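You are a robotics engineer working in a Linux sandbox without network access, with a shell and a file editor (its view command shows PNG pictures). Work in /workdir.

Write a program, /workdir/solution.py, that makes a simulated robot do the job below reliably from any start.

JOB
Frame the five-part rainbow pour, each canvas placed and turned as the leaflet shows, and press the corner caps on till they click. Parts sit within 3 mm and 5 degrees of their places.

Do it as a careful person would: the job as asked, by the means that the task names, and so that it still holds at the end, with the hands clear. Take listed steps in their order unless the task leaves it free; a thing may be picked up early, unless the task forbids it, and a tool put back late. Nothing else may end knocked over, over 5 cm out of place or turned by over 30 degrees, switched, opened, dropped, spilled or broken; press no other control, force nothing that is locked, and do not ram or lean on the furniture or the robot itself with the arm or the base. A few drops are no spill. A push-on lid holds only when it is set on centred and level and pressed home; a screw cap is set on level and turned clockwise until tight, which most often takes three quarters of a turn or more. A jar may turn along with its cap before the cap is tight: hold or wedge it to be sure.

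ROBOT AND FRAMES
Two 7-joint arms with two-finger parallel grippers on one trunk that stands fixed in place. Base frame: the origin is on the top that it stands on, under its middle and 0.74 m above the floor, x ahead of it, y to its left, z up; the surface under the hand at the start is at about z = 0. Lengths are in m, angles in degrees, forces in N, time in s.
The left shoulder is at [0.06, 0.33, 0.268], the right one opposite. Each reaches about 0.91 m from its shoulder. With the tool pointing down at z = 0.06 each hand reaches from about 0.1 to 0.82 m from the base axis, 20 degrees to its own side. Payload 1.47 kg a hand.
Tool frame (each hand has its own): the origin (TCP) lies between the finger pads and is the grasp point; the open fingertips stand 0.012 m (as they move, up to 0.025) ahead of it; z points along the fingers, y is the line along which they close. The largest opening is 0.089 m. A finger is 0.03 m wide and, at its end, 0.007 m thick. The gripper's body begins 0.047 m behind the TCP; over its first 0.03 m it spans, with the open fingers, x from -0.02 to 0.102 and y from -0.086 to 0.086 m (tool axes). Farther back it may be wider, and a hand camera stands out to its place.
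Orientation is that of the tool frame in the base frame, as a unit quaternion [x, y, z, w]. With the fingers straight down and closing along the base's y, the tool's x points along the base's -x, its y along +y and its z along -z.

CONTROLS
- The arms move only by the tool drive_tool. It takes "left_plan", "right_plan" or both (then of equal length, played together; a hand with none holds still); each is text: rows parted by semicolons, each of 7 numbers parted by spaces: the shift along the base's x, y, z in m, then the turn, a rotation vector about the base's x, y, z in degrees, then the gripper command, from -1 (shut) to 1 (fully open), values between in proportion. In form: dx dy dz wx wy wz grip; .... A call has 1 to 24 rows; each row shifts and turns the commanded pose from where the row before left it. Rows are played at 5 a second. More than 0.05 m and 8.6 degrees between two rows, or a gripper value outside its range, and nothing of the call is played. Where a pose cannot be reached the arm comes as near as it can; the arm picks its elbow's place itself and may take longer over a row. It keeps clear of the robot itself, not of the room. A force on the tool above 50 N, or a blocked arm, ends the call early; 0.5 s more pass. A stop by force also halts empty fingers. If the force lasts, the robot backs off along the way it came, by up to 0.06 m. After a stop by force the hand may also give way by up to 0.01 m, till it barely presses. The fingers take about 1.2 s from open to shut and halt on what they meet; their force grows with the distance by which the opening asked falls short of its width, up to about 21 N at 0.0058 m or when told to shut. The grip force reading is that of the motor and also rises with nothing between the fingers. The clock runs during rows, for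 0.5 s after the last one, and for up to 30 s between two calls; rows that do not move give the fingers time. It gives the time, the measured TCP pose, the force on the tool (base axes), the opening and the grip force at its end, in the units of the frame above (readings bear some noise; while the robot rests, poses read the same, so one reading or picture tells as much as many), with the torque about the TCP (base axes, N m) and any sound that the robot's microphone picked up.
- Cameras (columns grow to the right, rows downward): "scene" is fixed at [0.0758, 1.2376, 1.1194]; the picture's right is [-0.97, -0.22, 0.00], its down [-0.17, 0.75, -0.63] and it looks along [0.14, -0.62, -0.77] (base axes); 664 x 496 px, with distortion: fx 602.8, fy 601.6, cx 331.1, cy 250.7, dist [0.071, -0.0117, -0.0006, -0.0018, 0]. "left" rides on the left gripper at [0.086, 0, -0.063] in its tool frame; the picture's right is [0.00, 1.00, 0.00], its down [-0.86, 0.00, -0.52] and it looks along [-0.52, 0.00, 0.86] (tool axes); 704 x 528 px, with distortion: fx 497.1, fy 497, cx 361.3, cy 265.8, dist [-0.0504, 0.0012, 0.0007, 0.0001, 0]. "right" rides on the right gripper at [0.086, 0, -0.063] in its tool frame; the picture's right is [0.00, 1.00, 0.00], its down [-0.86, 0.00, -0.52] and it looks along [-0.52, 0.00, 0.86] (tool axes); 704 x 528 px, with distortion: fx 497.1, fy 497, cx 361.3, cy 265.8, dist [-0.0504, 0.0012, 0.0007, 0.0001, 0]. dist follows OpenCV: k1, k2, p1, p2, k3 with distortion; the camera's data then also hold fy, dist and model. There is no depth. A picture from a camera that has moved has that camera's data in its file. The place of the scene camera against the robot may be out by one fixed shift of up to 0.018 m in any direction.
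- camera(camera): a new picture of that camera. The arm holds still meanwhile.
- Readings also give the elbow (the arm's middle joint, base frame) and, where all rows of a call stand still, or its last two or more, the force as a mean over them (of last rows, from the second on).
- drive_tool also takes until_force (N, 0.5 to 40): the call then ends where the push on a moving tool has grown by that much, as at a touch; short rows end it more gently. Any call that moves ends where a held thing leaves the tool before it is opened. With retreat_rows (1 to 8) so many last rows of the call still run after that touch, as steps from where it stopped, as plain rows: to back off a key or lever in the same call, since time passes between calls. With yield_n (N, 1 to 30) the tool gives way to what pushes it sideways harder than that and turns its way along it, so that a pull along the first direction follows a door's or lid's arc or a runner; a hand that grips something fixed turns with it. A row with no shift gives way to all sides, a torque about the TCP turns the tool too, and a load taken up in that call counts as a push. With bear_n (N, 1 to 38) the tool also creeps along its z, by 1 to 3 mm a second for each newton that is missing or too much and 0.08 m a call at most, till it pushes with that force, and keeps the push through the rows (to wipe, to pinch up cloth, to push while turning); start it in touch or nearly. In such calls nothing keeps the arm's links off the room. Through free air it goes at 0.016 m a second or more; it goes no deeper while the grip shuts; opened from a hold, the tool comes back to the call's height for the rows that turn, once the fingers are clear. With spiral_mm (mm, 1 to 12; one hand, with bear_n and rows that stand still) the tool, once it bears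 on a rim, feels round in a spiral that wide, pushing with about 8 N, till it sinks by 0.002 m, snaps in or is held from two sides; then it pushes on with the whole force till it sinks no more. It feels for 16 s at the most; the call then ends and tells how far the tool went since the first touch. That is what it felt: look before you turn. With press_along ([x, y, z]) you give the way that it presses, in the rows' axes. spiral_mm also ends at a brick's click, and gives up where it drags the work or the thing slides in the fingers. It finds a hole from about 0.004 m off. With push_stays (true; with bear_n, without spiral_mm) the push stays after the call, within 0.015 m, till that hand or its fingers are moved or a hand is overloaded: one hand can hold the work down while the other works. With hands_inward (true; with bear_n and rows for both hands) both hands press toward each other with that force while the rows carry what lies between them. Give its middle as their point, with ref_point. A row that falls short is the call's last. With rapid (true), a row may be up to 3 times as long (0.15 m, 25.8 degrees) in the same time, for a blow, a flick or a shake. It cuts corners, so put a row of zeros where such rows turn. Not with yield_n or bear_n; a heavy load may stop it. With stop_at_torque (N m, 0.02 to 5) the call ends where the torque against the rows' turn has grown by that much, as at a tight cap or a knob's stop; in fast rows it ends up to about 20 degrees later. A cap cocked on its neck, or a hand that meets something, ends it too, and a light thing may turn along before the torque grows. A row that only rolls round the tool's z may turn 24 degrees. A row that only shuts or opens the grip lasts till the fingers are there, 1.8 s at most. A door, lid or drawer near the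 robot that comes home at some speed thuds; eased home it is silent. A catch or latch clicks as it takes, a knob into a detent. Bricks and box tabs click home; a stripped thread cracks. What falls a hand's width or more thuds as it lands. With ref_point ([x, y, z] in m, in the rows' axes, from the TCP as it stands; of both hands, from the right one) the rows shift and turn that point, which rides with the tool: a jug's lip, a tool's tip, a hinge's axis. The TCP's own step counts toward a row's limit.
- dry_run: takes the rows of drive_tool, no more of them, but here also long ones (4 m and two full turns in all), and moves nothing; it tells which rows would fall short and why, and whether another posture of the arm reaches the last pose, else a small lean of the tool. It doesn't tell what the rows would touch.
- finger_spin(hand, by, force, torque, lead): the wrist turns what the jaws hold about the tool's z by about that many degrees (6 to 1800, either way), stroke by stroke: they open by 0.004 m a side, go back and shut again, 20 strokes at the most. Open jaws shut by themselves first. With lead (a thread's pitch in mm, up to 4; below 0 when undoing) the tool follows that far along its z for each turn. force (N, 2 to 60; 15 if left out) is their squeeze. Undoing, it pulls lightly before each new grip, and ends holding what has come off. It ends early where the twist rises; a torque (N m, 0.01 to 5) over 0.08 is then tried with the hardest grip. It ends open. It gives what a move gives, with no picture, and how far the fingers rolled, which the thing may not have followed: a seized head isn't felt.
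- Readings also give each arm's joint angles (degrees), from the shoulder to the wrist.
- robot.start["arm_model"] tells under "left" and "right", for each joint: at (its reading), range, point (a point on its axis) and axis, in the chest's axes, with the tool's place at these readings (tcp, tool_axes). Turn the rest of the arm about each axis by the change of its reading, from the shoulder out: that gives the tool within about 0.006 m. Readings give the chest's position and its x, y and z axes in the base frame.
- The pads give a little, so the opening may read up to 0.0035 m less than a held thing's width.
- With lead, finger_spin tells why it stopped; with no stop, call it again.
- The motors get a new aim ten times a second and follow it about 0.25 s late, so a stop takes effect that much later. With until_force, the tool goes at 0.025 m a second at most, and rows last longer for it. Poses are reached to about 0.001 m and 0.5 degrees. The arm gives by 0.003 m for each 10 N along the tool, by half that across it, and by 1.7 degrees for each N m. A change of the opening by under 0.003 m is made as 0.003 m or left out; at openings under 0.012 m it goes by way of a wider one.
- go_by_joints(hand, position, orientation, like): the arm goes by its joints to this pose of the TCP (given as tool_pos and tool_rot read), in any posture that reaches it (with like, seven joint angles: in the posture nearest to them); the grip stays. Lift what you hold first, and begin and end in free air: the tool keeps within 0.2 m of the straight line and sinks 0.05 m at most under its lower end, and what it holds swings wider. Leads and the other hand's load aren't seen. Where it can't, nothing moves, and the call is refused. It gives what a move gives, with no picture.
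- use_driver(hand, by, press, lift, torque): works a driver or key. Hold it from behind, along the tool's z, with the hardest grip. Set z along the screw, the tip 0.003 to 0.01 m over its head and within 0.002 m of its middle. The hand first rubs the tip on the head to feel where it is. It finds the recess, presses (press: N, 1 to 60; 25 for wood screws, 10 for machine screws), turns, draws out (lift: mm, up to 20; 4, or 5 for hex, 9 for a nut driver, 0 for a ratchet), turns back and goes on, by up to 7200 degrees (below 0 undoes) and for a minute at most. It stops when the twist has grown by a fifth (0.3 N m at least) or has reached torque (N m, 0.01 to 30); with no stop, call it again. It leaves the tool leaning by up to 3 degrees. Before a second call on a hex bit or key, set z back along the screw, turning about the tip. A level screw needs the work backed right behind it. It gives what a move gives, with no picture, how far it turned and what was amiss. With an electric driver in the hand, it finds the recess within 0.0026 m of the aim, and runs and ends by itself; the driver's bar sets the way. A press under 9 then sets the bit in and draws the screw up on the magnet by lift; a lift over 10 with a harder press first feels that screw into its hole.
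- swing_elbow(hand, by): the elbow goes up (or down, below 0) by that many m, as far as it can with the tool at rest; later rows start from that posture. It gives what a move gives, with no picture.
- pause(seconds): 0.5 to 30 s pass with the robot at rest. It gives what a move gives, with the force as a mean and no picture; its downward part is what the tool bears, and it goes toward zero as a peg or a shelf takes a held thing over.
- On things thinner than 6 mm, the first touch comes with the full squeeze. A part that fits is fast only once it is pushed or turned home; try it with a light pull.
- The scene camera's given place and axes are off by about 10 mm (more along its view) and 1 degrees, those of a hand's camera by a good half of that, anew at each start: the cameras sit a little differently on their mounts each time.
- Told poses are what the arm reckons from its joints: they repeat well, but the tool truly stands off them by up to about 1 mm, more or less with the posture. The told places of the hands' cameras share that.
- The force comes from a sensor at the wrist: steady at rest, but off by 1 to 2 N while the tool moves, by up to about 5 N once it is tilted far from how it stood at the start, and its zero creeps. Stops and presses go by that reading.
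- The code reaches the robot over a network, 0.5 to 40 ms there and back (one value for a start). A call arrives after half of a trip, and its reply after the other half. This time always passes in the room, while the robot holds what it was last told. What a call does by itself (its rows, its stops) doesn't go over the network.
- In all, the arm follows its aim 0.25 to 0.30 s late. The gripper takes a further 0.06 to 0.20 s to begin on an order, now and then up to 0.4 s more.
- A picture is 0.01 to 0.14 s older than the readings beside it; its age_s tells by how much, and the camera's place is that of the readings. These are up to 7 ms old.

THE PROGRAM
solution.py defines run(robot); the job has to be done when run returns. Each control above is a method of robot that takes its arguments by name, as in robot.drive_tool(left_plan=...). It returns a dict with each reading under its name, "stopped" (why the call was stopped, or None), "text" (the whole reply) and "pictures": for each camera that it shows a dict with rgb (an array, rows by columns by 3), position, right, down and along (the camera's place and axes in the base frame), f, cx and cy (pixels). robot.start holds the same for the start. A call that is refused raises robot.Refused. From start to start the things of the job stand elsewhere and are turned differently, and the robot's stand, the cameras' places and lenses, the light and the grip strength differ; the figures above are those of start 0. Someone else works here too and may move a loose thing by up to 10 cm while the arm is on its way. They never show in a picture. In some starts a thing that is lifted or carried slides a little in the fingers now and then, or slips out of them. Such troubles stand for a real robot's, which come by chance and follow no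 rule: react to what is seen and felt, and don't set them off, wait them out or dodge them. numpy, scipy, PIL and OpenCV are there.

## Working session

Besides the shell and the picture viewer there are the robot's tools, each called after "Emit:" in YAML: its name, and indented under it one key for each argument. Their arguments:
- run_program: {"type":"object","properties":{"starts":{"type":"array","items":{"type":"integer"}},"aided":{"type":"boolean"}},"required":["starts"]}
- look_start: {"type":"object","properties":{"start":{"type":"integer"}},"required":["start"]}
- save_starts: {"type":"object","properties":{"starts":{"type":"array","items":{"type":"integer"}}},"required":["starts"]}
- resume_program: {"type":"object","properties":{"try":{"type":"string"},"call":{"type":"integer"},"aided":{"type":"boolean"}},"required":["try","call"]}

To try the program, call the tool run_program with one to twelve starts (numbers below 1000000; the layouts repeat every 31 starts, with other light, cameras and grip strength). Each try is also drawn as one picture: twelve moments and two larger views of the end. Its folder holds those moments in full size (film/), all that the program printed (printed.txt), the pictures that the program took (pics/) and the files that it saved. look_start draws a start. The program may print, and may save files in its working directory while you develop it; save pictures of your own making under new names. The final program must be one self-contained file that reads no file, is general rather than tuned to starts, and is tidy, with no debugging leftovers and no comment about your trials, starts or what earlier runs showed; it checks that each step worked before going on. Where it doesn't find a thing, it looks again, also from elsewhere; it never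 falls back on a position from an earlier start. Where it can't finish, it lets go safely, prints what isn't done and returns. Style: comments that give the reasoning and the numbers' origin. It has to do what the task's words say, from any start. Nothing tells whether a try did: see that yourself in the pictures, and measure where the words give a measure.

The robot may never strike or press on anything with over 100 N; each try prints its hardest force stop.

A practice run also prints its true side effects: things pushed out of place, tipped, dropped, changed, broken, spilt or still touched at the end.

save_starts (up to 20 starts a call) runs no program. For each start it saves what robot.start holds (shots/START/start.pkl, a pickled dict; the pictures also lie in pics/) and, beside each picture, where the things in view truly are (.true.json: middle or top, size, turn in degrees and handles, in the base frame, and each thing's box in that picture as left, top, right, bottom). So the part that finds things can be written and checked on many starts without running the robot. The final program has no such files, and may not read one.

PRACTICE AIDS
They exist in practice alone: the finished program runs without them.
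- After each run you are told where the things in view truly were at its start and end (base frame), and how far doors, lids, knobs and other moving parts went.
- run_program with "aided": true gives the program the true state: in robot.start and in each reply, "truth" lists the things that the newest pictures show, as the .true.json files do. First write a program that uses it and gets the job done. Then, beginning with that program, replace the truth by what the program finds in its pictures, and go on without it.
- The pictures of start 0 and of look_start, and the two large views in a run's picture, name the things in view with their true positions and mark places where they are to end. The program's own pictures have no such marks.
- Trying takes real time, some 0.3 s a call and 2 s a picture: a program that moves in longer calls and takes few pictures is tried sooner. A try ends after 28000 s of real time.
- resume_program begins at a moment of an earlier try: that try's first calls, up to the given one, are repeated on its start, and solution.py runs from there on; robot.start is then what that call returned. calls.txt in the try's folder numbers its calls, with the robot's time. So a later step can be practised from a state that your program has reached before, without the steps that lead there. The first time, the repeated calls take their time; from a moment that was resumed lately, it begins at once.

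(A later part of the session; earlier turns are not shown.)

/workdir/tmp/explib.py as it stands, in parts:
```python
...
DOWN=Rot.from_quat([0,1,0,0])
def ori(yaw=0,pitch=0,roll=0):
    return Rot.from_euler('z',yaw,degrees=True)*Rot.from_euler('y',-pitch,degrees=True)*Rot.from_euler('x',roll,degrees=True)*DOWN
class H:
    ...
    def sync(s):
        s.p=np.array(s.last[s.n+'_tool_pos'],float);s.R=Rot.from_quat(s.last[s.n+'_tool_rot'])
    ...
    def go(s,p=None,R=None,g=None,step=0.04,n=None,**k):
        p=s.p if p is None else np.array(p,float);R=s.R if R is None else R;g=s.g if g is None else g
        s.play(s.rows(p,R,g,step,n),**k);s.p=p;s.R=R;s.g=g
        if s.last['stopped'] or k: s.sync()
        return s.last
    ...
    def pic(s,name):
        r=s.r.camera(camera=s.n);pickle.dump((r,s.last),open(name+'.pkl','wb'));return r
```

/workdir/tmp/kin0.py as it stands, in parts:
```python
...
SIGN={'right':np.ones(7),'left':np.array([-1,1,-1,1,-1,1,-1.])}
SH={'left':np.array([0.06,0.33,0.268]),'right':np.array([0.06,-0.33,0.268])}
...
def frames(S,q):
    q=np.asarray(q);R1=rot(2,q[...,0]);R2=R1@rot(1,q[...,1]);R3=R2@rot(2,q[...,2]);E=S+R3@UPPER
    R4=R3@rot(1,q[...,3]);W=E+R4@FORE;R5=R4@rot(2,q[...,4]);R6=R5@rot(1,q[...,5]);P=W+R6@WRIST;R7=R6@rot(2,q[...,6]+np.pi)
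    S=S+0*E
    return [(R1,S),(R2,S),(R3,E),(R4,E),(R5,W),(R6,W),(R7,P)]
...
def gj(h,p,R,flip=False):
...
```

View /workdir/tmp/a.png

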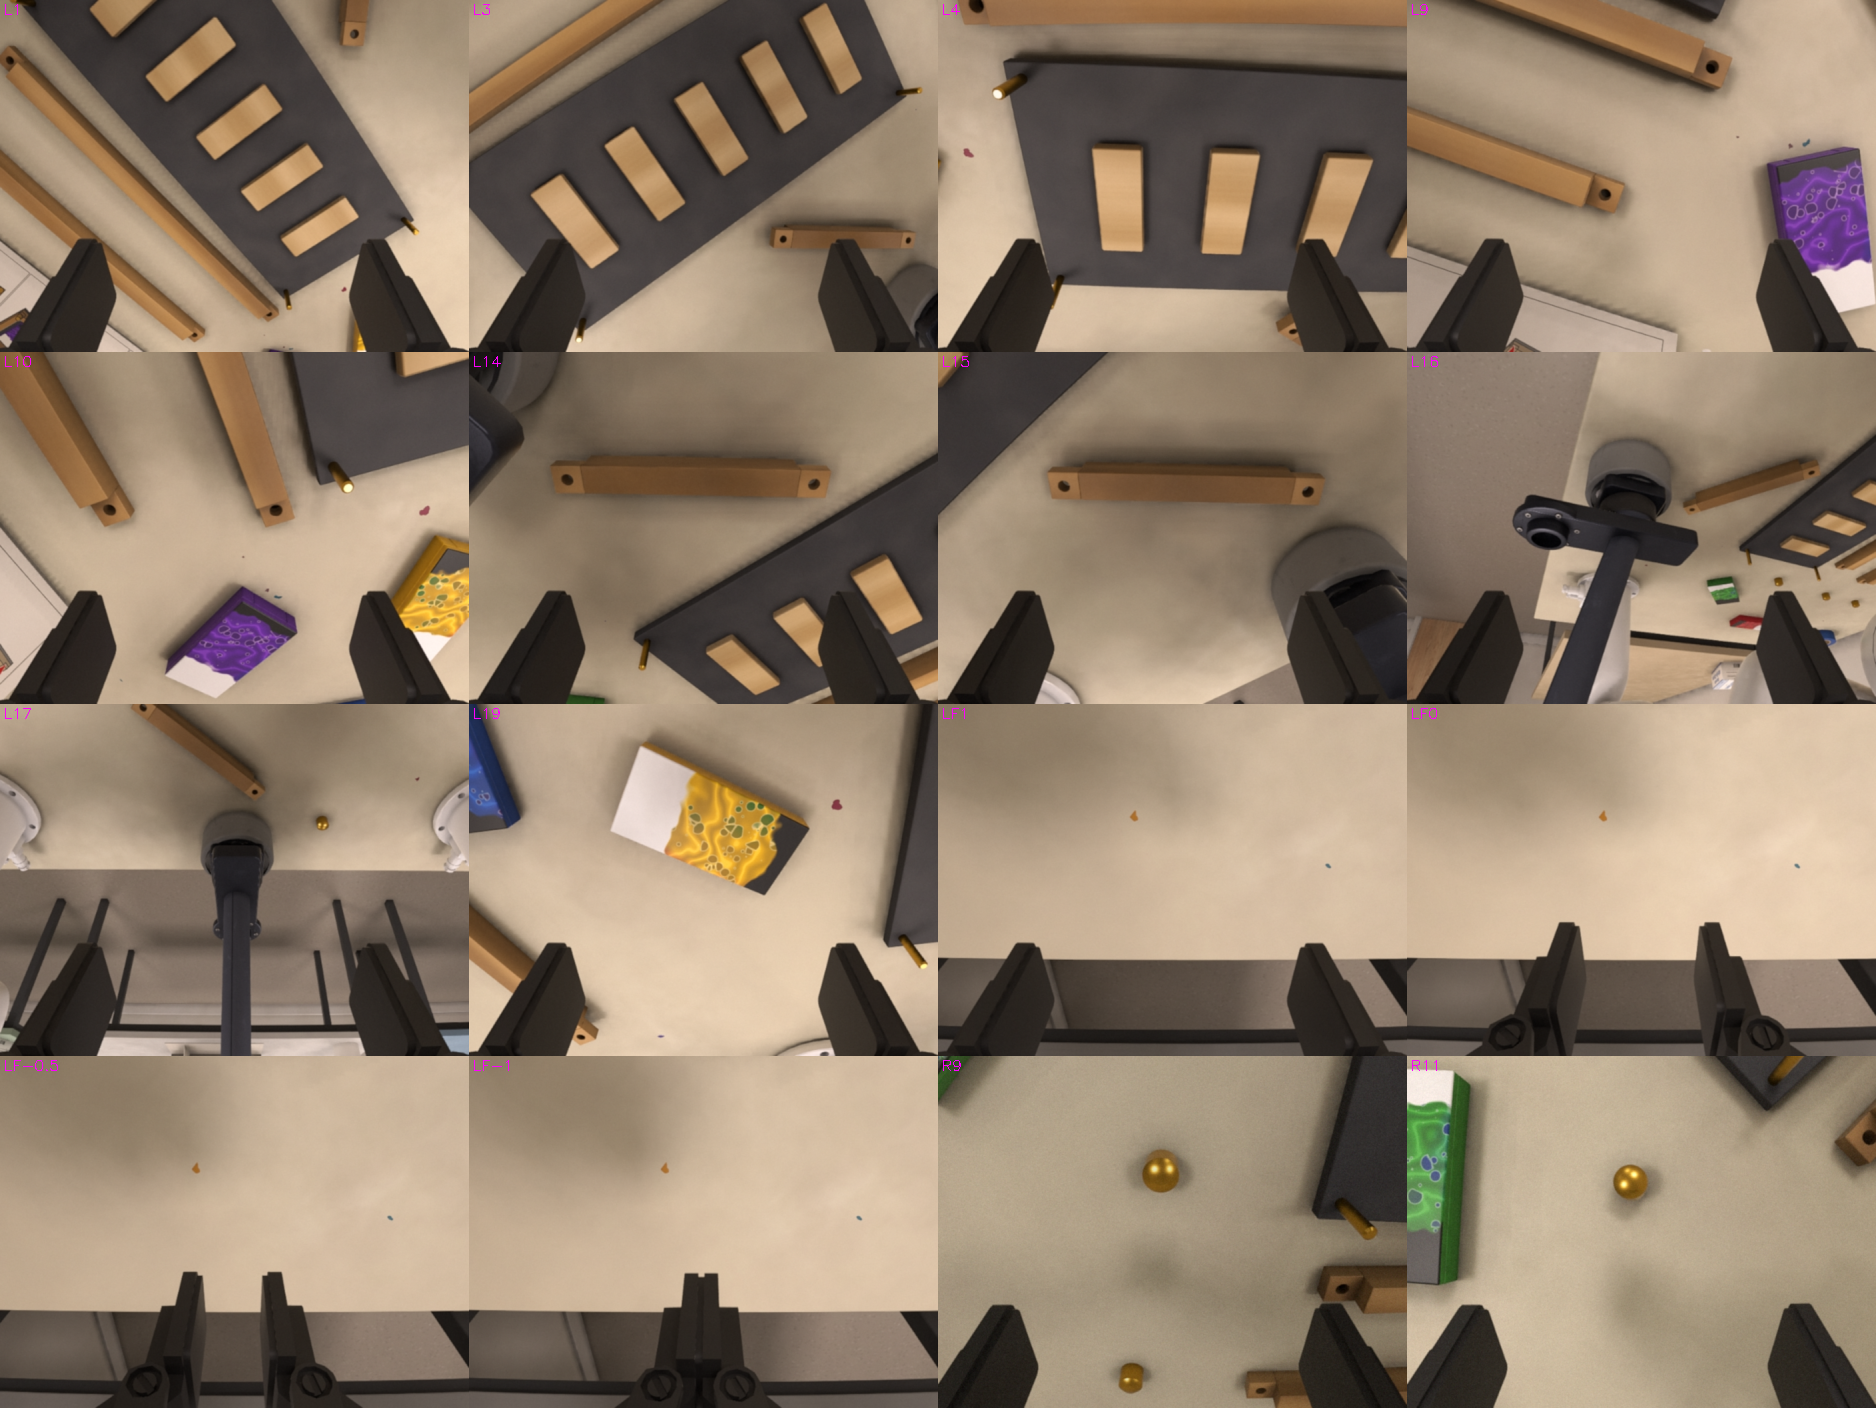

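```bash
cd /workdir
python3 - <<'E'
import pickle,cv2,glob,numpy as np
def get(n,D='/workdir/runs/005_start2/'):
    r,l=pickle.load(open(D+n+'.pkl','rb'));return list(r['pictures'].values())[0]['rgb'][...,::-1]
D3='/workdir/runs/003_start1/'
def crop(im,x,y,s=55): 
    y=max(y,s);x=max(x,s);return cv2.resize(im[y-s:y+s,x-s:x+s],(400,400),interpolation=cv2.INTER_CUBIC)
ims=[crop(get('L4'),270,240),crop(get('L4'),110,120),crop(get('L10'),620,50),crop(get('board2',D3),240,390),crop(get('board2',D3),425,380),crop(get('cap',D3),358,335),crop(get('L9'),290,285),crop(get('L15'),195,200),crop(get('board3',D3),225,330),crop(get('board3',D3),385,200),crop(get('R9'),290,470),crop(get('LF-1'),352,360)]
cv2.imwrite('/workdir/tmp/a.png',np.vstack([np.hstack(ims[i:i+4]) for i in range(0,len(ims),4)]))
E
```

```text
(no output)
```

View /workdir/tmp/a.png

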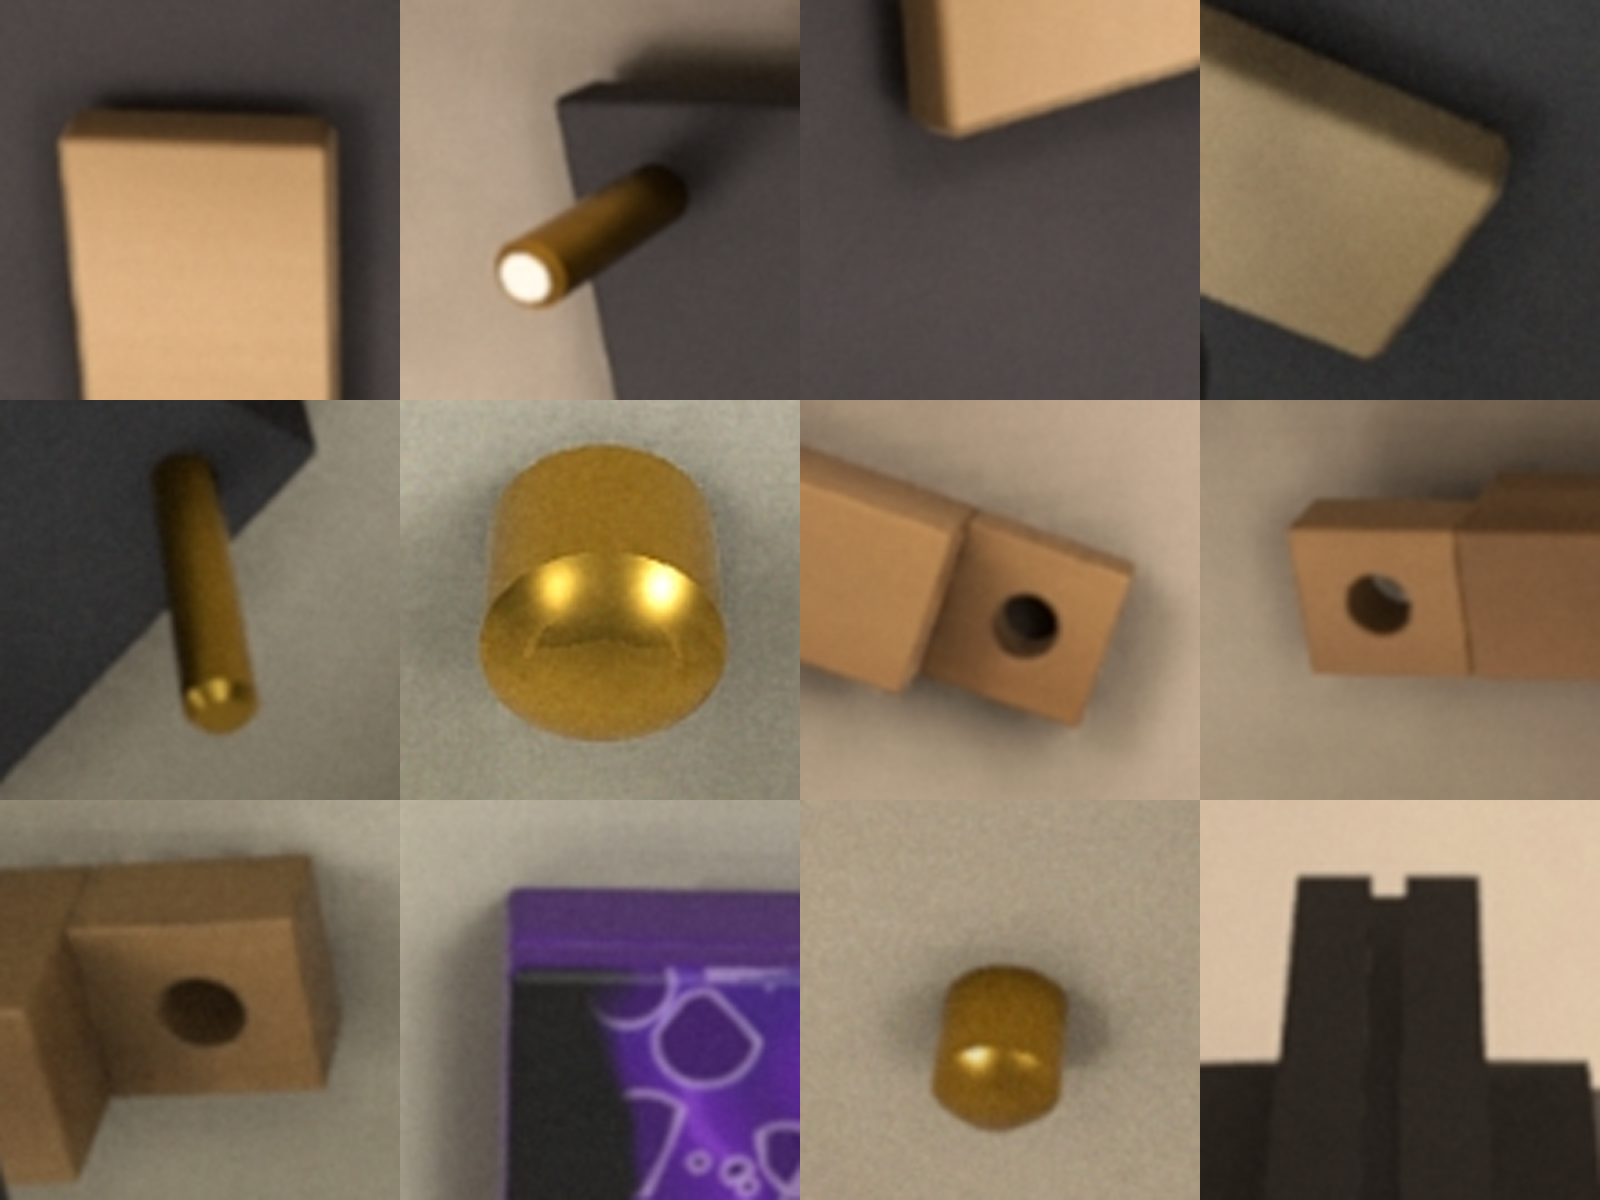

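```bash
cd /workdir; cat > src/10_geometry.py <<'E'
import itertools

import cv2
import numpy as np
from scipy.spatial.transform import Rotation

MM = 1e-3
DEG = np.pi / 180
UP = np.array([0.0, 0.0, 1.0])


# ---------------------------------------------------------------- geometry
# A pose is a 4 x 4 matrix; lengths are in m and angles in radians.

def rot(axis, angle):
    """Turn about x, y or z (0, 1, 2); an array of angles gives an array of turns."""
    angle = np.asarray(angle, float)
    i, j = ((1, 2), (2, 0), (0, 1))[axis]
    out = np.zeros(angle.shape + (3, 3))
    out[..., axis, axis] = 1
    out[..., i, i] = out[..., j, j] = np.cos(angle)
    out[..., j, i] = np.sin(angle)
    out[..., i, j] = -np.sin(angle)
    return out


def pose(place=(0, 0, 0), turn=None):
    out = np.eye(4)
    out[:3, 3] = place
    if turn is not None:
        out[:3, :3] = turn
    return out


def flat(x, y, yaw=0.0, z=0.0):
    return pose((x, y, z), rot(2, yaw))


def raised(p, by):
    return pose((0, 0, by)) @ p


def inv(p):
    return pose(-p[:3, :3].T @ p[:3, 3], p[:3, :3].T)


def carry(p, points):
    return np.asarray(points, float) @ p[:3, :3].T + p[:3, 3]


def nudge(v):
    """The pose that six numbers stand for: a shift, then a rotation vector."""
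    return pose(v[:3], cv2.Rodrigues(np.array(v[3:6], float))[0])


def between(a, b):
    """Shift and rotation vector, in base axes, that lead from pose a to pose b."""
    turn = Rotation.from_matrix(b[:3, :3] @ a[:3, :3].T).as_rotvec()
    return b[:3, 3] - a[:3, 3], turn


def yaw_of(p):
    return np.arctan2(p[1, 0], p[0, 0])


def tilt_of(p):
    return np.arccos(np.clip(p[2, 2], -1, 1))


def wrap(angle, period=2 * np.pi):
    return (angle + period / 2) % period - period / 2


def norm(v):
    return np.sqrt(np.sum(np.square(v), axis=-1))


def unit(v):
    return v / np.maximum(norm(v), 1e-12)[..., None]


def box_gap(points, centre, half):
    """Distance of points from an upright box, below 0 inside it."""
    d = np.abs(points - centre) - half
    return norm(np.maximum(d, 0)) + np.minimum(d.max(-1), 0)


def box_corners(centre, half):
    return centre + np.array(list(itertools.product((-1, 1), repeat=3))) * half


class Shape:
    """A part as boxes, upright turned pieces and round holes, with its foot at z = 0.

    boxes: (centre, half size, radius of the edges); turned: (x, y, [(radius, z), ...]);
    holes: (x, y, z of the upper face, radius).
    """

    def __init__(self, boxes=(), turned=(), holes=()):
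        self.boxes = [(np.array(c, float), np.array(h, float), r) for c, h, r in boxes]
        self.holes = holes
        ring = np.linspace(0, 2 * np.pi, 72, endpoint=False)
        self.turned = [np.array([(x + r * np.cos(a), y + r * np.sin(a), z)
                                 for r, z in profile for a in ring]) for x, y, profile in turned]
        self.pieces = [box_corners(c, h) for c, h, _ in self.boxes] + self.turned
        corners = np.concatenate(self.pieces)
        self.centre = (corners.max(0) + corners.min(0)) / 2
        self.half = (corners.max(0) - corners.min(0)) / 2

    def hides(self, eye, points, grow=-0.3 * MM):
        """Whether one of the boxes stands between the eye and each point."""
        way = points - eye
        way[np.abs(way) < 1e-9] = 1e-9
        hidden = np.zeros(len(points), bool)
        for centre, half, radius in self.boxes:
            a, b = ((centre + s * (half + grow - radius / 2) - eye) / way for s in (-1, 1))
            enter, leave = np.minimum(a, b).max(1), np.maximum(a, b).min(1)
            hidden |= (enter < leave) & (enter < 1) & (leave > 0)
        return hidden

    def outline(self, eye, step):
        """Points of the outline seen from the eye, and the outward direction at each."""
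        found = [self._box_outline(k, eye, step) for k in range(len(self.boxes))]
        found += [self._turned_outline(v, eye, step / 2) for v in self.turned]
        for x, y, z, radius in self.holes:
            if eye[2] > z:
                a = np.linspace(0, 2 * np.pi, max(12, int(12 * radius / step)), endpoint=False)
                out = np.stack([np.cos(a), np.sin(a), 0 * a], 1)
                points = (x, y, z) + radius * out
                found.append((points, unit(np.cross(np.cross(UP, out), points - eye))))
        points, outward = (np.concatenate(column) for column in zip(*found))
        shown = ~self.hides(eye, points)
        return points[shown], outward[shown]

    def _box_outline(self, index, eye, step):
        centre, half, radius = self.boxes[index]
        found = [(np.zeros((0, 3)),) * 2]
        for k, s, t in itertools.product(range(3), (-1, 1), (-1, 1)):
            along, n1, n2 = np.eye(3)[k], s * np.eye(3)[k - 1], t * np.eye(3)[k - 2]
            middle = centre + (n1 + n2) * half
            if (n1 @ (eye - middle) > 0) == (n2 @ (eye - middle) > 0):
                continue  # an outline edge parts a face that is seen from one that is not
            count = max(2, int(2 * half[k] / step))
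            at = ((np.arange(count) + 0.5) / count * 2 - 1) * (half[k] - radius)
            points = middle + at[:, None] * along
            for other, (c, h, _) in enumerate(self.boxes):
                if other != index:  # a seam with another box is no outline
                    points = points[box_gap(points, c, h) > 0.1 * MM]
            out = unit(np.cross(along, points - eye))
            out *= np.sign(out @ (n1 + n2))[:, None]
            found.append((points + radius * (out - n1 - n2), out))
        return tuple(np.concatenate(column) for column in zip(*found))

    @staticmethod
    def _turned_outline(corners, eye, step):
        look = unit(corners.mean(0) - eye)
        side = unit(np.cross(look, np.eye(3)[np.argmin(np.abs(look))]))
        seen = (corners - eye) @ np.array([side, np.cross(look, side), look]).T
        picture = 1000 * seen[:, :2] / seen[:, 2:]
        hull = cv2.convexHull(picture.astype(np.float32), returnPoints=False)[:, 0]
        hull = np.append(hull, hull[0])
        run = np.append(0, np.cumsum(norm(np.diff(picture[hull], axis=0))))
        count = max(16, int(run[-1] / 1000 * seen[:, 2].mean() / step))
        at = (np.arange(count) + 0.5) / count * run[-1]
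        points = np.stack([np.interp(at, run, corners[hull, k]) for k in range(3)], 1)
        along = np.diff(corners[hull], axis=0)[np.searchsorted(run, at) - 1]
        out = unit(np.cross(along, points - eye))
        return points, out * np.sign(np.sum(out * (points - corners.mean(0)), 1))[:, None]
E
cat > tmp/measure.py <<'E'
import sys,pickle
exec(open('src/10_geometry.py').read())
from scipy.optimize import least_squares
from scipy.spatial import cKDTree
from scipy.sparse import lil_matrix
sys.path.insert(0,'tmp');import kin0
np.set_printoptions(precision=2,suppress=True,linewidth=200)
a=np.arctan2(0.5172,0.8559)
MOUNT=pose((0.086,0,-0.063),np.array([[0,1,0],[-np.cos(a),0,-np.sin(a)],[-np.sin(a),0,np.cos(a)]]).T)
class V:
    def __init__(s,f,mode,gamma):
        r,l=pickle.load(open(f,'rb'));s.h=h=list(r['pictures'])[0];p=s.p=r['pictures'][h];s.name=f
        s.im=cv2.GaussianBlur((p['rgb']/255.).astype('f4')**gamma*255,(0,0),0.6)
        u,_,vt=np.linalg.svd(np.array([p['right'],p['down'],p['along']]).T)
        cam=pose(p['position'],u@vt);tool=pose(l[h+'_tool_pos'],Rotation.from_quat(l[h+'_tool_rot']).as_matrix())
        F=kin0.frames(kin0.SH[h],np.radians(l[h+'_joint angles'])*kin0.SIGN[h])[-1]
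        s.tool={'cam':cam@inv(MOUNT),'tool':tool,'mix':pose(tool[:3,3],(cam@inv(MOUNT))[:3,:3]),'fk':pose(F[1],F[0])}[mode]
    def px(s,c):
        p=s.p;x,y=c[:,0]/c[:,2],c[:,1]/c[:,2];k1,k2,p1,p2,k3=p['dist'];r=np.minimum(x*x+y*y,2);d=1+r*(k1+r*k2)
        return np.stack([p['f']*(x*d+2*p1*x*y+p2*(r+2*x*x))+p['cx'],p['fy']*(y*d+p1*(r+2*y*y)+2*p2*x*y)+p['cy']],1)
def predict(v,shape,C):
    eye=inv(C)[:3,3];P,O=shape.outline(eye,max(abs(eye[2]),0.05)*0.014);c=carry(C,P);k=c[:,2]>0.03
    u=v.px(c[k]);n=unit(v.px(carry(C,P[k]+1e-4*O[k]))-u)
    t=unit(v.px(carry(C,P[k]+1e-4*unit(np.cross(O[k],P[k]-eye))))-u);m=t[:,::-1]*[1,-1];n=m*np.sign((m*n).sum(1))[:,None]
    return u,n
def detect(v,u,n,reach):
    ok=(u[:,0]>8)&(u[:,0]<696)&(u[:,1]>8)&(u[:,1]<520)&~((u[:,1]>335)&((u[:,0]<205)|(u[:,0]>505)))
    u,n=u[ok],n[ok]
    if not len(u): return u
    s=np.arange(-reach-1,reach+1.1,.5);t=n[:,::-1]*[1,-1];pr=0
    for k in(-1.5,0,1.5):
        g=(u[:,None]+s[None,:,None]*n[:,None]+k*t[:,None]).astype('f4');pr=pr+cv2.remap(v.im,g[...,0],g[...,1],cv2.INTER_CUBIC)/3
    G=norm(pr[:,2:]-pr[:,:-2]);s=s[1:-1];i=np.argmax(G,1);ok=(i>0)&(i<len(s)-1)&(G.max(1)>5);i=np.clip(i,1,len(s)-2);r=np.arange(len(i))
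    a,b,c=G[r,i-1],G[r,i],G[r,i+1];d=s[i]+.25*(a-c)/np.minimum(a-2*b+c,-1e-6)
    return (u+d[:,None]*n)[ok]
D0=dict(bl=195,bw=84,bt=9,kx=14.5,ky=39.5,kh=6,kp=68,kr=1,px=186,py=75,pr=3,ph=39,ll=195,lw=9,lh=20,lap=18.5,lt=10,hx=186,hr=3.4,sl=84,sx=75,cr=8,ch=12,cd=15,cx=25,cy=50,cz=16)
def shapes(d):
    d={k:v*MM for k,v in d.items()};g=type('g',(),d)
    S={}
    S['board']=Shape([((0,0,g.bt/2),(g.bl,g.bw,g.bt/2),0)]+[((i*g.kp,0,g.bt+g.kh/2),(g.kx,g.ky,g.kh/2),g.kr) for i in range(-2,3)],[(i*g.px,j*g.py,[(g.pr,g.bt),(g.pr,g.ph-.0008),(g.pr-.0008,g.ph)]) for i in(-1,1) for j in(-1,1)])
    S['long']=Shape([((0,0,g.lh/2),(g.ll-g.lap,g.lw,g.lh/2),0)]+[((i*(g.ll-g.lap/2),0,g.lt/2),(g.lap/2,g.lw,g.lt/2),0) for i in(-1,1)],holes=[(i*g.hx,0,g.lt,g.hr) for i in(-1,1)])
    S['short']=Shape([((0,0,g.lh/2),(g.sl-g.lap,g.lw,g.lh/2),0)]+[((i*(g.sl-g.lap/2),0,g.lh-g.lt/2),(g.lap/2,g.lw,g.lt/2),0) for i in(-1,1)],holes=[(i*g.sx,0,g.lh,g.hr) for i in(-1,1)])
    S['cap']=Shape(turned=[(0,0,[(g.cr,0)]+[(g.cr*f,g.cd-(g.cd-g.ch)*f*f) for f in(1,.8,.6,.3)])])
    S['canvas']=Shape([((0,0,g.cz/2),(g.cx,g.cy,g.cz/2),0)])
    return S
if __name__=='__main__':
    mode,gamma,jit,free=sys.argv[1],float(sys.argv[2]),float(sys.argv[3]),int(sys.argv[4])
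    views=[V(f'runs/005_start2/{n}.pkl',mode,gamma) for n in [f'L{i}' for i in list(range(16))+[18,19]]+[f'R{i}' for i in range(12)]]
    objs=[('board',.316,.088,-93),('long',.435,.1,-90),('long',.526,.067,-90),('short',.144,.035,49),('cap',.368,-.184,0),('canvas',.353,.397,-36),('canvas',.503,.387,-58)]
    nv,no,nd=len(views),len(objs),len(D0)
    def C(x,i,j):
        v=views[i];m=x[:6] if v.h=='left' else x[6:12];o=x[13+3*j:16+3*j];J=x[13+3*no+6*i:][:6];sc=np.array([MM]*3+[DEG]*3)
        T=v.tool.copy();N=nudge(J*sc);T[:3,3]+=N[:3,3];T[:3,:3]=N[:3,:3]@T[:3,:3]
        return inv(T@MOUNT@nudge(m*sc))@flat(objs[j][1]+o[0]*MM,objs[j][2]+o[1]*MM,(objs[j][3]+o[2])*DEG,x[12]*MM)
    x=np.zeros(13+3*no+6*nv+nd)
    try: x[:13+3*no]=np.load('tmp/x0.npy');sched=[(4,1),(2,1),(2,1)]
    except: sched=[(16,0),(12,0),(8,0),(8,1),(4,1),(2,1)]
    for reach,al in sched:
        sig=np.array(([5]*3+[1]*3)*2+[1]+[3]*3*no+([jit]*3+[jit*.2]*3)*nv+[1 if free and reach<5 else 1e-3]*nd)
        dims=lambda x:{k:v+e for (k,v),e in zip(D0.items(),x[-nd:])}
        S=shapes(dims(x));det={}
        for i,v in enumerate(views):
            for j in range(no if al else 1):
                e=detect(v,*predict(v,S[objs[j][0]],C(x,i,j)),reach)
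                if len(e)>12: det[i,j]=e
        def res(x,split=False):
            S=shapes(dims(x));out=[]
            for (i,j),e in det.items():
                u,n=predict(views[i],S[objs[j][0]],C(x,i,j));k=cKDTree(u).query(e)[1];out.append(((e-u[k])*n[k]).sum(1))
            return out if split else np.concatenate(out)
        vi=np.concatenate([[i]*len(e) for (i,j),e in det.items()]);oj=np.concatenate([[j]*len(e) for (i,j),e in det.items()])
        r=res(x);J=np.zeros((len(r),len(x)));ar=np.arange(len(r))
        def dd(idx):
            y=x.copy();y[idx]+=1e-4;g=(res(y)-r)/1e-4;g[abs(g)>100]=0;return g
        for k in list(range(13))+(list(range(len(x)-nd,len(x))) if free else []): J[:,k]=dd(k)
        for k in range(3): J[ar,13+3*oj+k]=dd(13+k+3*np.arange(no))
        for k in range(6): J[ar,13+3*no+6*vi+k]=dd(13+3*no+k+6*np.arange(nv))
        dx=0*x
        for it in range(12):
            w=1/(1+((r+J@dx)/(reach*.2))**2)/.5**2;H=J.T@(J*w[:,None])+np.diag(sig**-2.);dx=-np.linalg.solve(H,J.T@(w*r)+x/sig**2)
        x+=dx;print(reach,len(r),'med',np.median(abs(res(x))))
    np.save('tmp/x0.npy',x[:13+3*no]);print(mode,'mount',x[:13],'obj',x[13:13+3*no])
    Jt=x[13+3*no:][:6*nv].reshape(-1,6);print('jit std L',Jt[:18].std(0),'mean',Jt[:18].mean(0),'R',Jt[18:].std(0),'mean',Jt[18:].mean(0))
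    if free: print({k:round(float(v),2) for k,v in dims(x).items()});print(np.hstack([Jt[:15],Jt[15:]]))
E
time python3 tmp/measure.py cam 1 0.5 0; for m in tool mix fk; do python3 tmp/measure.py $m 1 0.5 0 | tail -3; done;  python3 tmp/measure.py cam 1 0.5 0 | tail -3
```

```text
16 6233 med 0.4521236686146495
12 6687 med 0.34555509364638654
8 6618 med 0.3151564209913549
8 12235 med 0.410636726670664
4 12282 med 0.3459551520686916
2 11905 med 0.2771306055581655
cam mount [  3.01   2.85 -11.83   0.3    0.05  -0.08   2.64   1.37   2.56  -0.09   0.5    0.25   0.98] obj [-0.09 -0.86  0.35  0.06 -1.42 -0.11 -0.02 -1.54  0.16 -0.12 -0.26 -0.34 -0.14 -0.41 -0.91  1.13  0.95  0.43  1.19 -0.29  0.22]
jit std L [0.98 0.42 1.08 0.17 0.24 0.06] mean [-0.26  0.04  0.03  0.05 -0.03 -0.01] R [0.56 0.67 1.09 0.16 0.16 0.16] mean [ 0.38 -0.05 -0.06 -0.04 -0.05  0.01]
2 11965 med 0.2702043507969506
tool mount [  2.69   2.51 -12.2    0.26   0.12  -0.1    2.75   1.02   2.24  -0.1    0.5    0.26   1.3 ] obj [-0.34 -0.27  0.41 -0.18 -0.32 -0.06 -0.25 -0.48  0.21 -0.21  0.32 -0.31  0.11 -0.1   0.03  0.87  1.86  0.49  0.67  0.77  0.33]
jit std L [0.7  0.46 1.07 0.15 0.2  0.07] mean [ 0.11 -0.    0.02  0.04 -0.01 -0.01] R [0.36 0.32 0.8  0.15 0.17 0.1 ] mean [-0.17  0.   -0.05  0.   -0.04  0.01]
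2 11970 med 0.2690005403167944
mix mount [  2.72   2.55 -12.28   0.26   0.11  -0.11   2.78   0.95   2.22  -0.12   0.49   0.24   1.36] obj [-0.36 -0.2   0.4  -0.2  -0.3  -0.07 -0.26 -0.49  0.2  -0.25  0.38 -0.3   0.08 -0.06  0.03  0.85  1.85  0.47  0.7   0.78  0.31]
jit std L [0.69 0.45 1.08 0.15 0.21 0.06] mean [ 0.12 -0.01  0.02  0.02 -0.02 -0.  ] R [0.36 0.33 0.79 0.16 0.17 0.1 ] mean [-0.18  0.01 -0.06 -0.03 -0.05  0.01]
2 11989 med 0.2717723527506499
fk mount [  2.63   2.81 -12.79   0.24   0.13  -0.09   2.51   1.04   1.91  -0.14   0.51   0.22   1.76] obj [-0.35 -0.19  0.4  -0.21 -0.34 -0.07 -0.28 -0.52  0.19 -0.24  0.41 -0.31 -0.1  -0.1  -0.55  0.89  1.91  0.46  0.71  0.77  0.33]
jit std L [0.64 0.48 1.05 0.15 0.23 0.07] mean [ 0.1  -0.08  0.02  0.03 -0.01 -0.01] R [0.48 0.31 0.7  0.18 0.15 0.12] mean [-0.15  0.11 -0.09  0.   -0.07  0.  ]
2 11994 med 0.2806957787089873
cam mount [  3.12   2.69 -12.37   0.29   0.07  -0.06   2.81   1.33   2.34  -0.17   0.47   0.3    1.43] obj [-0.34 -0.81  0.33 -0.17 -1.1  -0.14 -0.31 -1.34  0.14 -0.32 -0.08 -0.36 -0.33 -0.95 -0.19  0.42 -0.71  0.4   0.87 -0.2   0.29]
jit std L [0.57 0.5  1.09 0.12 0.21 0.06] mean [-0.18 -0.    0.02  0.   -0.01 -0.01] R [0.43 0.37 0.66 0.18 0.14 0.11] mean [ 0.27  0.02 -0.06 -0.04 -0.08  0.  ]
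real	0m31.374s
user	0m32.522s
sys	0m0.288s
```

```bash
cd /workdir; sed -i 's/sched=\[(4,1),(2,1),(2,1)\]/sched=[(4,1),(4,1),(4,1),(3,1),(2,1),(2,1)]/' tmp/measure.py; OMP_NUM_THREADS=1 python3 tmp/measure.py mix 1 0.3 1 | tail -19;  OMP_NUM_THREADS=1 python3 tmp/measure.py mix 2.2 0.3 1 | tail -19 | head -4
```

```text
2 12237 med 0.1328007253306785
mix mount [  2.83   2.54 -11.28   0.34   0.16  -0.11   2.87   1.52   2.75   0.08   0.44   0.16   0.52] obj [-0.74 -0.12  0.43 -0.36 -0.36 -0.03 -0.84 -0.13  0.24 -0.78  0.19 -0.22  0.04  0.09  0.61 -0.2   0.04  0.48 -0.21 -0.44  0.35]
jit std L [0.16 0.19 0.19 0.07 0.04 0.04] mean [ 0.09 -0.02  0.   -0.03  0.    0.  ] R [0.17 0.19 0.2  0.04 0.04 0.03] mean [-0.13  0.03 -0.01 -0.01 -0.   -0.  ]
{'bl': 194.6, 'bw': 83.75, 'bt': 10.18, 'kx': 14.23, 'ky': 39.15, 'kh': 8.58, 'kp': 67.97, 'kr': 2.21, 'px': 186.02, 'py': 75.03, 'pr': 2.78, 'ph': 38.17, 'll': 194.77, 'lw': 8.92, 'lh': 19.37, 'lap': 18.5, 'lt': 9.33, 'hx': 185.86, 'hr': 3.47, 'sl': 83.87, 'sx': 75.07, 'cr': 7.87, 'ch': 11.88, 'cd': 15.41, 'cx': 24.73, 'cy': 49.58, 'cz': 15.02}
[[ 0.17  0.17 -0.04 -0.01  0.02 -0.    0.07 -0.35  0.34 -0.05 -0.   -0.02]
 [ 0.22 -0.08  0.03 -0.05  0.02 -0.   -0.11 -0.17  0.28  0.    0.02 -0.06]
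 [-0.01  0.06  0.18 -0.09  0.    0.   -0.08  0.06 -0.39  0.13 -0.02 -0.04]
 [ 0.25 -0.25  0.16 -0.08 -0.01 -0.02  0.07  0.31 -0.01  0.01  0.05 -0.  ]
 [ 0.15  0.05  0.18 -0.1  -0.   -0.01  0.1   0.02  0.08  0.04  0.05 -0.01]
 [ 0.31 -0.23  0.05  0.02  0.04  0.02 -0.15 -0.21  0.1   0.05 -0.01 -0.01]
 [ 0.39 -0.1   0.02  0.   -0.05  0.   -0.06  0.09  0.26 -0.06 -0.03 -0.  ]
 [ 0.06  0.12  0.03  0.01 -0.11  0.02 -0.35 -0.12  0.13  0.01  0.01 -0.01]
 [ 0.11  0.11 -0.17 -0.03 -0.02 -0.02 -0.24  0.29  0.13 -0.05 -0.02  0.01]
 [-0.13  0.06  0.02 -0.05  0.04 -0.04 -0.28  0.1  -0.01 -0.01 -0.02  0.02]
 [ 0.3   0.08  0.07 -0.01  0.1   0.05 -0.37 -0.21  0.08 -0.06 -0.05 -0.01]
 [ 0.13  0.37 -0.08 -0.01 -0.    0.02 -0.02  0.31 -0.32 -0.08  0.06 -0.05]
 [-0.05  0.24 -0.07 -0.02 -0.02 -0.02  0.18  0.08 -0.49  0.01 -0.09  0.06]
 [-0.05 -0.22 -0.18 -0.01  0.04  0.04 -0.22 -0.15 -0.11 -0.02  0.01  0.  ]
 [-0.18 -0.24 -0.38 -0.22 -0.04  0.11 -0.19 -0.16  0.07 -0.01 -0.01 -0.04]]
2 11184 med 0.13441791026076688
mix mount [  2.67   2.76 -11.24   0.39   0.19  -0.09   2.87   1.77   2.84   0.15   0.46   0.15   0.32] obj [-0.77 -0.12  0.44 -0.45 -0.33 -0.03 -0.95 -0.07  0.24 -0.88  0.17 -0.28  0.05  0.28  0.46 -0.28  0.24  0.42 -0.31 -0.4   0.26]
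jit std L [0.2  0.2  0.21 0.06 0.05 0.04] mean [ 0.05 -0.01  0.01 -0.02  0.    0.  ] R [0.16 0.18 0.17 0.04 0.04 0.03] mean [-0.07  0.01 -0.01  0.    0.03 -0.  ]
{'bl': 194.73, 'bw': 83.85, 'bt': 10.38, 'kx': 13.74, 'ky': 38.7, 'kh': 8.57, 'kp': 68.01, 'kr': 1.55, 'px': 185.89, 'py': 74.96, 'pr': 2.93, 'ph': 38.54, 'll': 194.74, 'lw': 8.88, 'lh': 19.68, 'lap': 18.54, 'lt': 9.56, 'hx': 185.86, 'hr': 3.67, 'sl': 83.87, 'sx': 75.13, 'cr': 7.97, 'ch': 11.95, 'cd': 15.83, 'cx': 24.79, 'cy': 49.62, 'cz': 15.1}
```

```bash
cd /workdir
cat > tmp/exp2.py <<'E'
np.set_printoptions(suppress=True,linewidth=200)
def extra(l): return [x for x in l['text'].split('\n') if not x.startswith(('left_','right_','chest','clock')) and 'allow' not in x]
def rep(h,t,p0=0):
    l=h.last;n=h.n
    print(t,'t',l['clock'],np.round((np.array(l[n+'_tool_pos'])-p0)*1000,1),np.round((Rot.from_quat(l[n+'_tool_rot'])*DOWN.inv()).as_euler('xyz',degrees=True),2),'F',l[n+'_force'],'T',l[n+'_wrist_torque'],'w',l[n+'_grip_width'],l[n+'_grip_force'],extra(l))
def settle(h,p,R,k=2):
    for i in range(k): h.sync();h.go(p,R)
    h.sync()
def G(w): return w/0.0445-1
BY=-92.57
def bp(x,y,z):
    a=np.radians(BY);return np.array([.3153+x*np.cos(a)-y*np.sin(a),.0879+x*np.sin(a)+y*np.cos(a),z])
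def pick(h,x,y,z,yaw,w,name):
    R=ori(yaw);gj(h,[x,y,0.11],R);h.go(g=G(w));h.pic(name+'_pre');settle(h,[x,y,0.06],R,1);h.pic(name+'_pre2');settle(h,[x,y,z],R);rep(h,name+' down',[x,y,z]);h.go(g=-1);rep(h,'grip',[x,y,z]);h.pic(name+'_grip');h.go([x,y,0.11]);h.go(n=3);rep(h,'lift');h.pic(name+'_lift')
E
cat tmp/explib.py tmp/kin0.py tmp/exp2.py > solution.py; cat >> solution.py <<'E'
def run(robot):
    L=H(robot,'left');R=H(robot,'right')
    gj(R,[0.3,-0.45,0.25],ori(-90))
    pick(L,.3528,.397,.0255,-35.52+90+180,0.07,'yellow')
    O=ori(BY+90+180);p=bp(-.068,0,.05);gj(L,p+[0,0,.06],O);settle(L,p,O);L.pic('yellow_hov')
    for dx,dy in((2.5,0),(1.6,0),(0.9,0),(-0.9,0),(-1.6,0),(0,1.6),(0,-1.6),(0,0)):
        p=bp(-.068+dx/1000,dy/1000,.048);settle(L,p,O);L.go(p-[0,0,.016],step=.002,until_force=2);L.go(n=2);rep(L,f'canvas {dx},{dy}',p*[1,1,0])
        if dx or dy: L.go(p)
    L.pic('yellow_in');L.go(g=G(.056));L.go(p+[0,0,.08]);L.pic('yellow_done')
    gj(L,[.3,.5,.2],ori(120))
    pick(R,.4346,.0996,.030,-90.03,0.04,'long')
    O=ori(BY);p=bp(0,.075,.075);gj(R,p+[0,0,.04],O);settle(R,p,O);R.pic('long_hov');rep(R,'hov',p)
    for i in range(4): R.go(R.p+[.0002,0,0],ori(BY+.06*(i+1)));rep(R,'small',p)
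    for i in range(2): R.go(n=2);rep(R,'still',p)
    for dx,dy in((2,0),(1.3,0),(0.7,0),(-0.7,0),(-1.3,0),(0,1.3),(0,.7),(0,-.7),(0,-1.3),(0,0)):
        p=bp(dx/1000,.075+dy/1000,.072);settle(R,p,O);R.go(p-[0,0,.009],step=.001,until_force=2);R.go(n=2);rep(R,f'long {dx},{dy}',p*[1,1,0])
        if dx or dy: R.go(p)
    R.go(p-[0,0,.036],step=.002,until_force=4);R.go(n=2);rep(R,'seat',p*[1,1,0]);R.pic('long_in');R.go(g=G(.024));R.go(p+[0,0,.05]);R.pic('long_done')
E
```

```text
(no output)
```

Emit:
run_program:
  starts: [2]
  aided: true

```text
start 2: the program ran to its end; ended at 137 s after 138 calls; force stops 0; side effects: none; picture: runs/006_start2/film.png
truly, at the start (base frame, m): frame backboard middle [0.316, 0.088, 0.02], turned -93.0 degrees; red mini canvas middle [0.459, -0.406, 0.008], turned -90.0 degrees; yellow mini canvas middle [0.353, 0.397, 0.008], turned -36.0 degrees; green mini canvas middle [0.288, -0.259, 0.008], turned 41.0 degrees; blue mini canvas middle [0.425, 0.53, 0.008], turned -94.0 degrees; purple mini canvas middle [0.503, 0.387, 0.008], turned -58.0 degrees; long frame rail middle [0.435, 0.1, 0.01], turned -90.0 degrees; short frame rail middle [0.262, 0.561, 0.01], turned -159.0 degrees; long frame rail middle [0.526, 0.067, 0.01], turned -90.0 degrees; short frame rail middle [0.144, 0.035, 0.01], turned 49.0 degrees; corner cap middle [0.368, -0.184, 0.008], turned 107.0 degrees; corner cap middle [0.616, -0.218, 0.008], turned 159.0 degrees; corner cap middle [0.035, -0.116, 0.008], turned -90.0 degrees; corner cap middle [0.516, -0.208, 0.008], turned 79.0 degrees; frame leaflet middle [0.697, 0.119, 0.133], turned -89.0 degrees
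truly, at the end (base frame, m): frame backboard middle [0.315, 0.088, 0.02], turned -93.0 degrees; red mini canvas middle [0.459, -0.406, 0.008], turned -90.0 degrees; yellow mini canvas middle [0.319, 0.156, 0.019], turned -92.0 degrees; green mini canvas middle [0.288, -0.259, 0.008], turned 41.0 degrees; purple mini canvas middle [0.503, 0.387, 0.008], turned -58.0 degrees; long frame rail middle [0.39, 0.085, 0.021], turned -93.0 degrees; short frame rail middle [0.262, 0.561, 0.01], turned -159.0 degrees; long frame rail middle [0.526, 0.067, 0.01], turned -90.0 degrees; short frame rail middle [0.144, 0.035, 0.01], turned 49.0 degrees; corner cap middle [0.368, -0.184, 0.008], turned 107.0 degrees; corner cap middle [0.616, -0.218, 0.008], turned 159.0 degrees; corner cap middle [0.035, -0.116, 0.008], turned -90.0 degrees; frame leaflet middle [0.697, 0.119, 0.133], turned -89.0 degrees
ol changed by as much as was asked; the commanded pose now lies on the row's line, as far along as the tool got
long 0.7,0 t 97.3 [-0.2 -0.2 62.6] [ -0.16  -0.17 -92.51] F [0.5, -0.3, -0.8] T [0.09, -0.02, -0.1] w 0.0181 28.3 []
STOP stopped in row 6 (right hand): the force on the tool changed by as much as was asked; the commanded pose now lies on the row's line, as far along as the tool got
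long -0.7,0 t 102.2 [ 0.2  0.3 68.9] [  0.16   0.   -92.75] F [-0.2, 0.1, 0.1] T [0.05, -0.01, 0.03] w 0.0181 28.5 []
STOP stopped in row 6 (right hand): the force on the tool changed by as much as was asked; the commanded pose now lies on the row's line, as far along as the tool got
long -1.3,0 t 107.2 [ 0.6  0.5 68.6] [  0.16   0.   -92.75] F [0.1, 0.5, 0.6] T [-0.04, 0.08, 0.0] w 0.0181 27.9 []
STOP stopped in row 6 (right hand): the force on the tool changed by as much as was asked; the commanded pose now lies on the row's line, as far along as the tool got
long 0,1.3 t 112.1 [-0.1 -0.7 69.4] [ -0.25   0.24 -92.27] F [0.1, -0.4, -0.9] T [0.05, 0.02, 0.0] w 0.0181 27.9 []
STOP stopped in row 7 (right hand): the force on the tool changed by as much as was asked; the commanded pose now lies on the row's line, as far along as the tool got
long 0,0.7 t 117.3 [-0.  -0.6 67.6] [  0.16   0.17 -92.51] F [-0.3, -0.3, -0.6] T [-0.09, 0.05, -0.08] w 0.0181 27.9 []
STOP stopped in row 6 (right hand): the force on the tool changed by as much as was asked; the commanded pose now lies on the row's line, as far along as the tool got
long 0,-0.7 t 122.4 [ 0.4  0.4 68.7] [ -0.17   0.16 -92.27] F [-0.2, -0.1, -0.2] T [0.03, -0.02, 0.02] w 0.0181 28.4 []
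STOP stopped in row 8 (right hand): the force on the tool changed by as much as was asked; the commanded pose now lies on the row's line, as far along as the tool got
long 0,-1.3 t 127.8 [-0.5 -0.4 68.2] [  0.16   0.33 -92.27] F [0.3, -0.5, 0.3] T [0.04, 0.0, 0.06] w 0.0181 28.0 []
STOP stopped in row 7 (right hand): the force on the tool changed by as much as was asked; the commanded pose now lies on the row's line, as far along as the tool got
long 0,0 t 133.0 [-0.2 -0.3 68.3] [ -0.24   0.08 -92.43] F [-0.1, -0.6, -0.7] T [0.1, -0.05, -0.03] w 0.0181 28.0 []
STOP stopped in row 3 (right hand): the force on the tool changed by as much as was asked; the commanded pose now lies on the row's line, as far along as the tool got
seat t 135.1 [-0.  -0.3 67.7] [ -0.24   0.08 -92.43] F [0.3, -0.3, -0.5] T [0.05, 0.02, -0.02] w 0.0181 27.2 []
```

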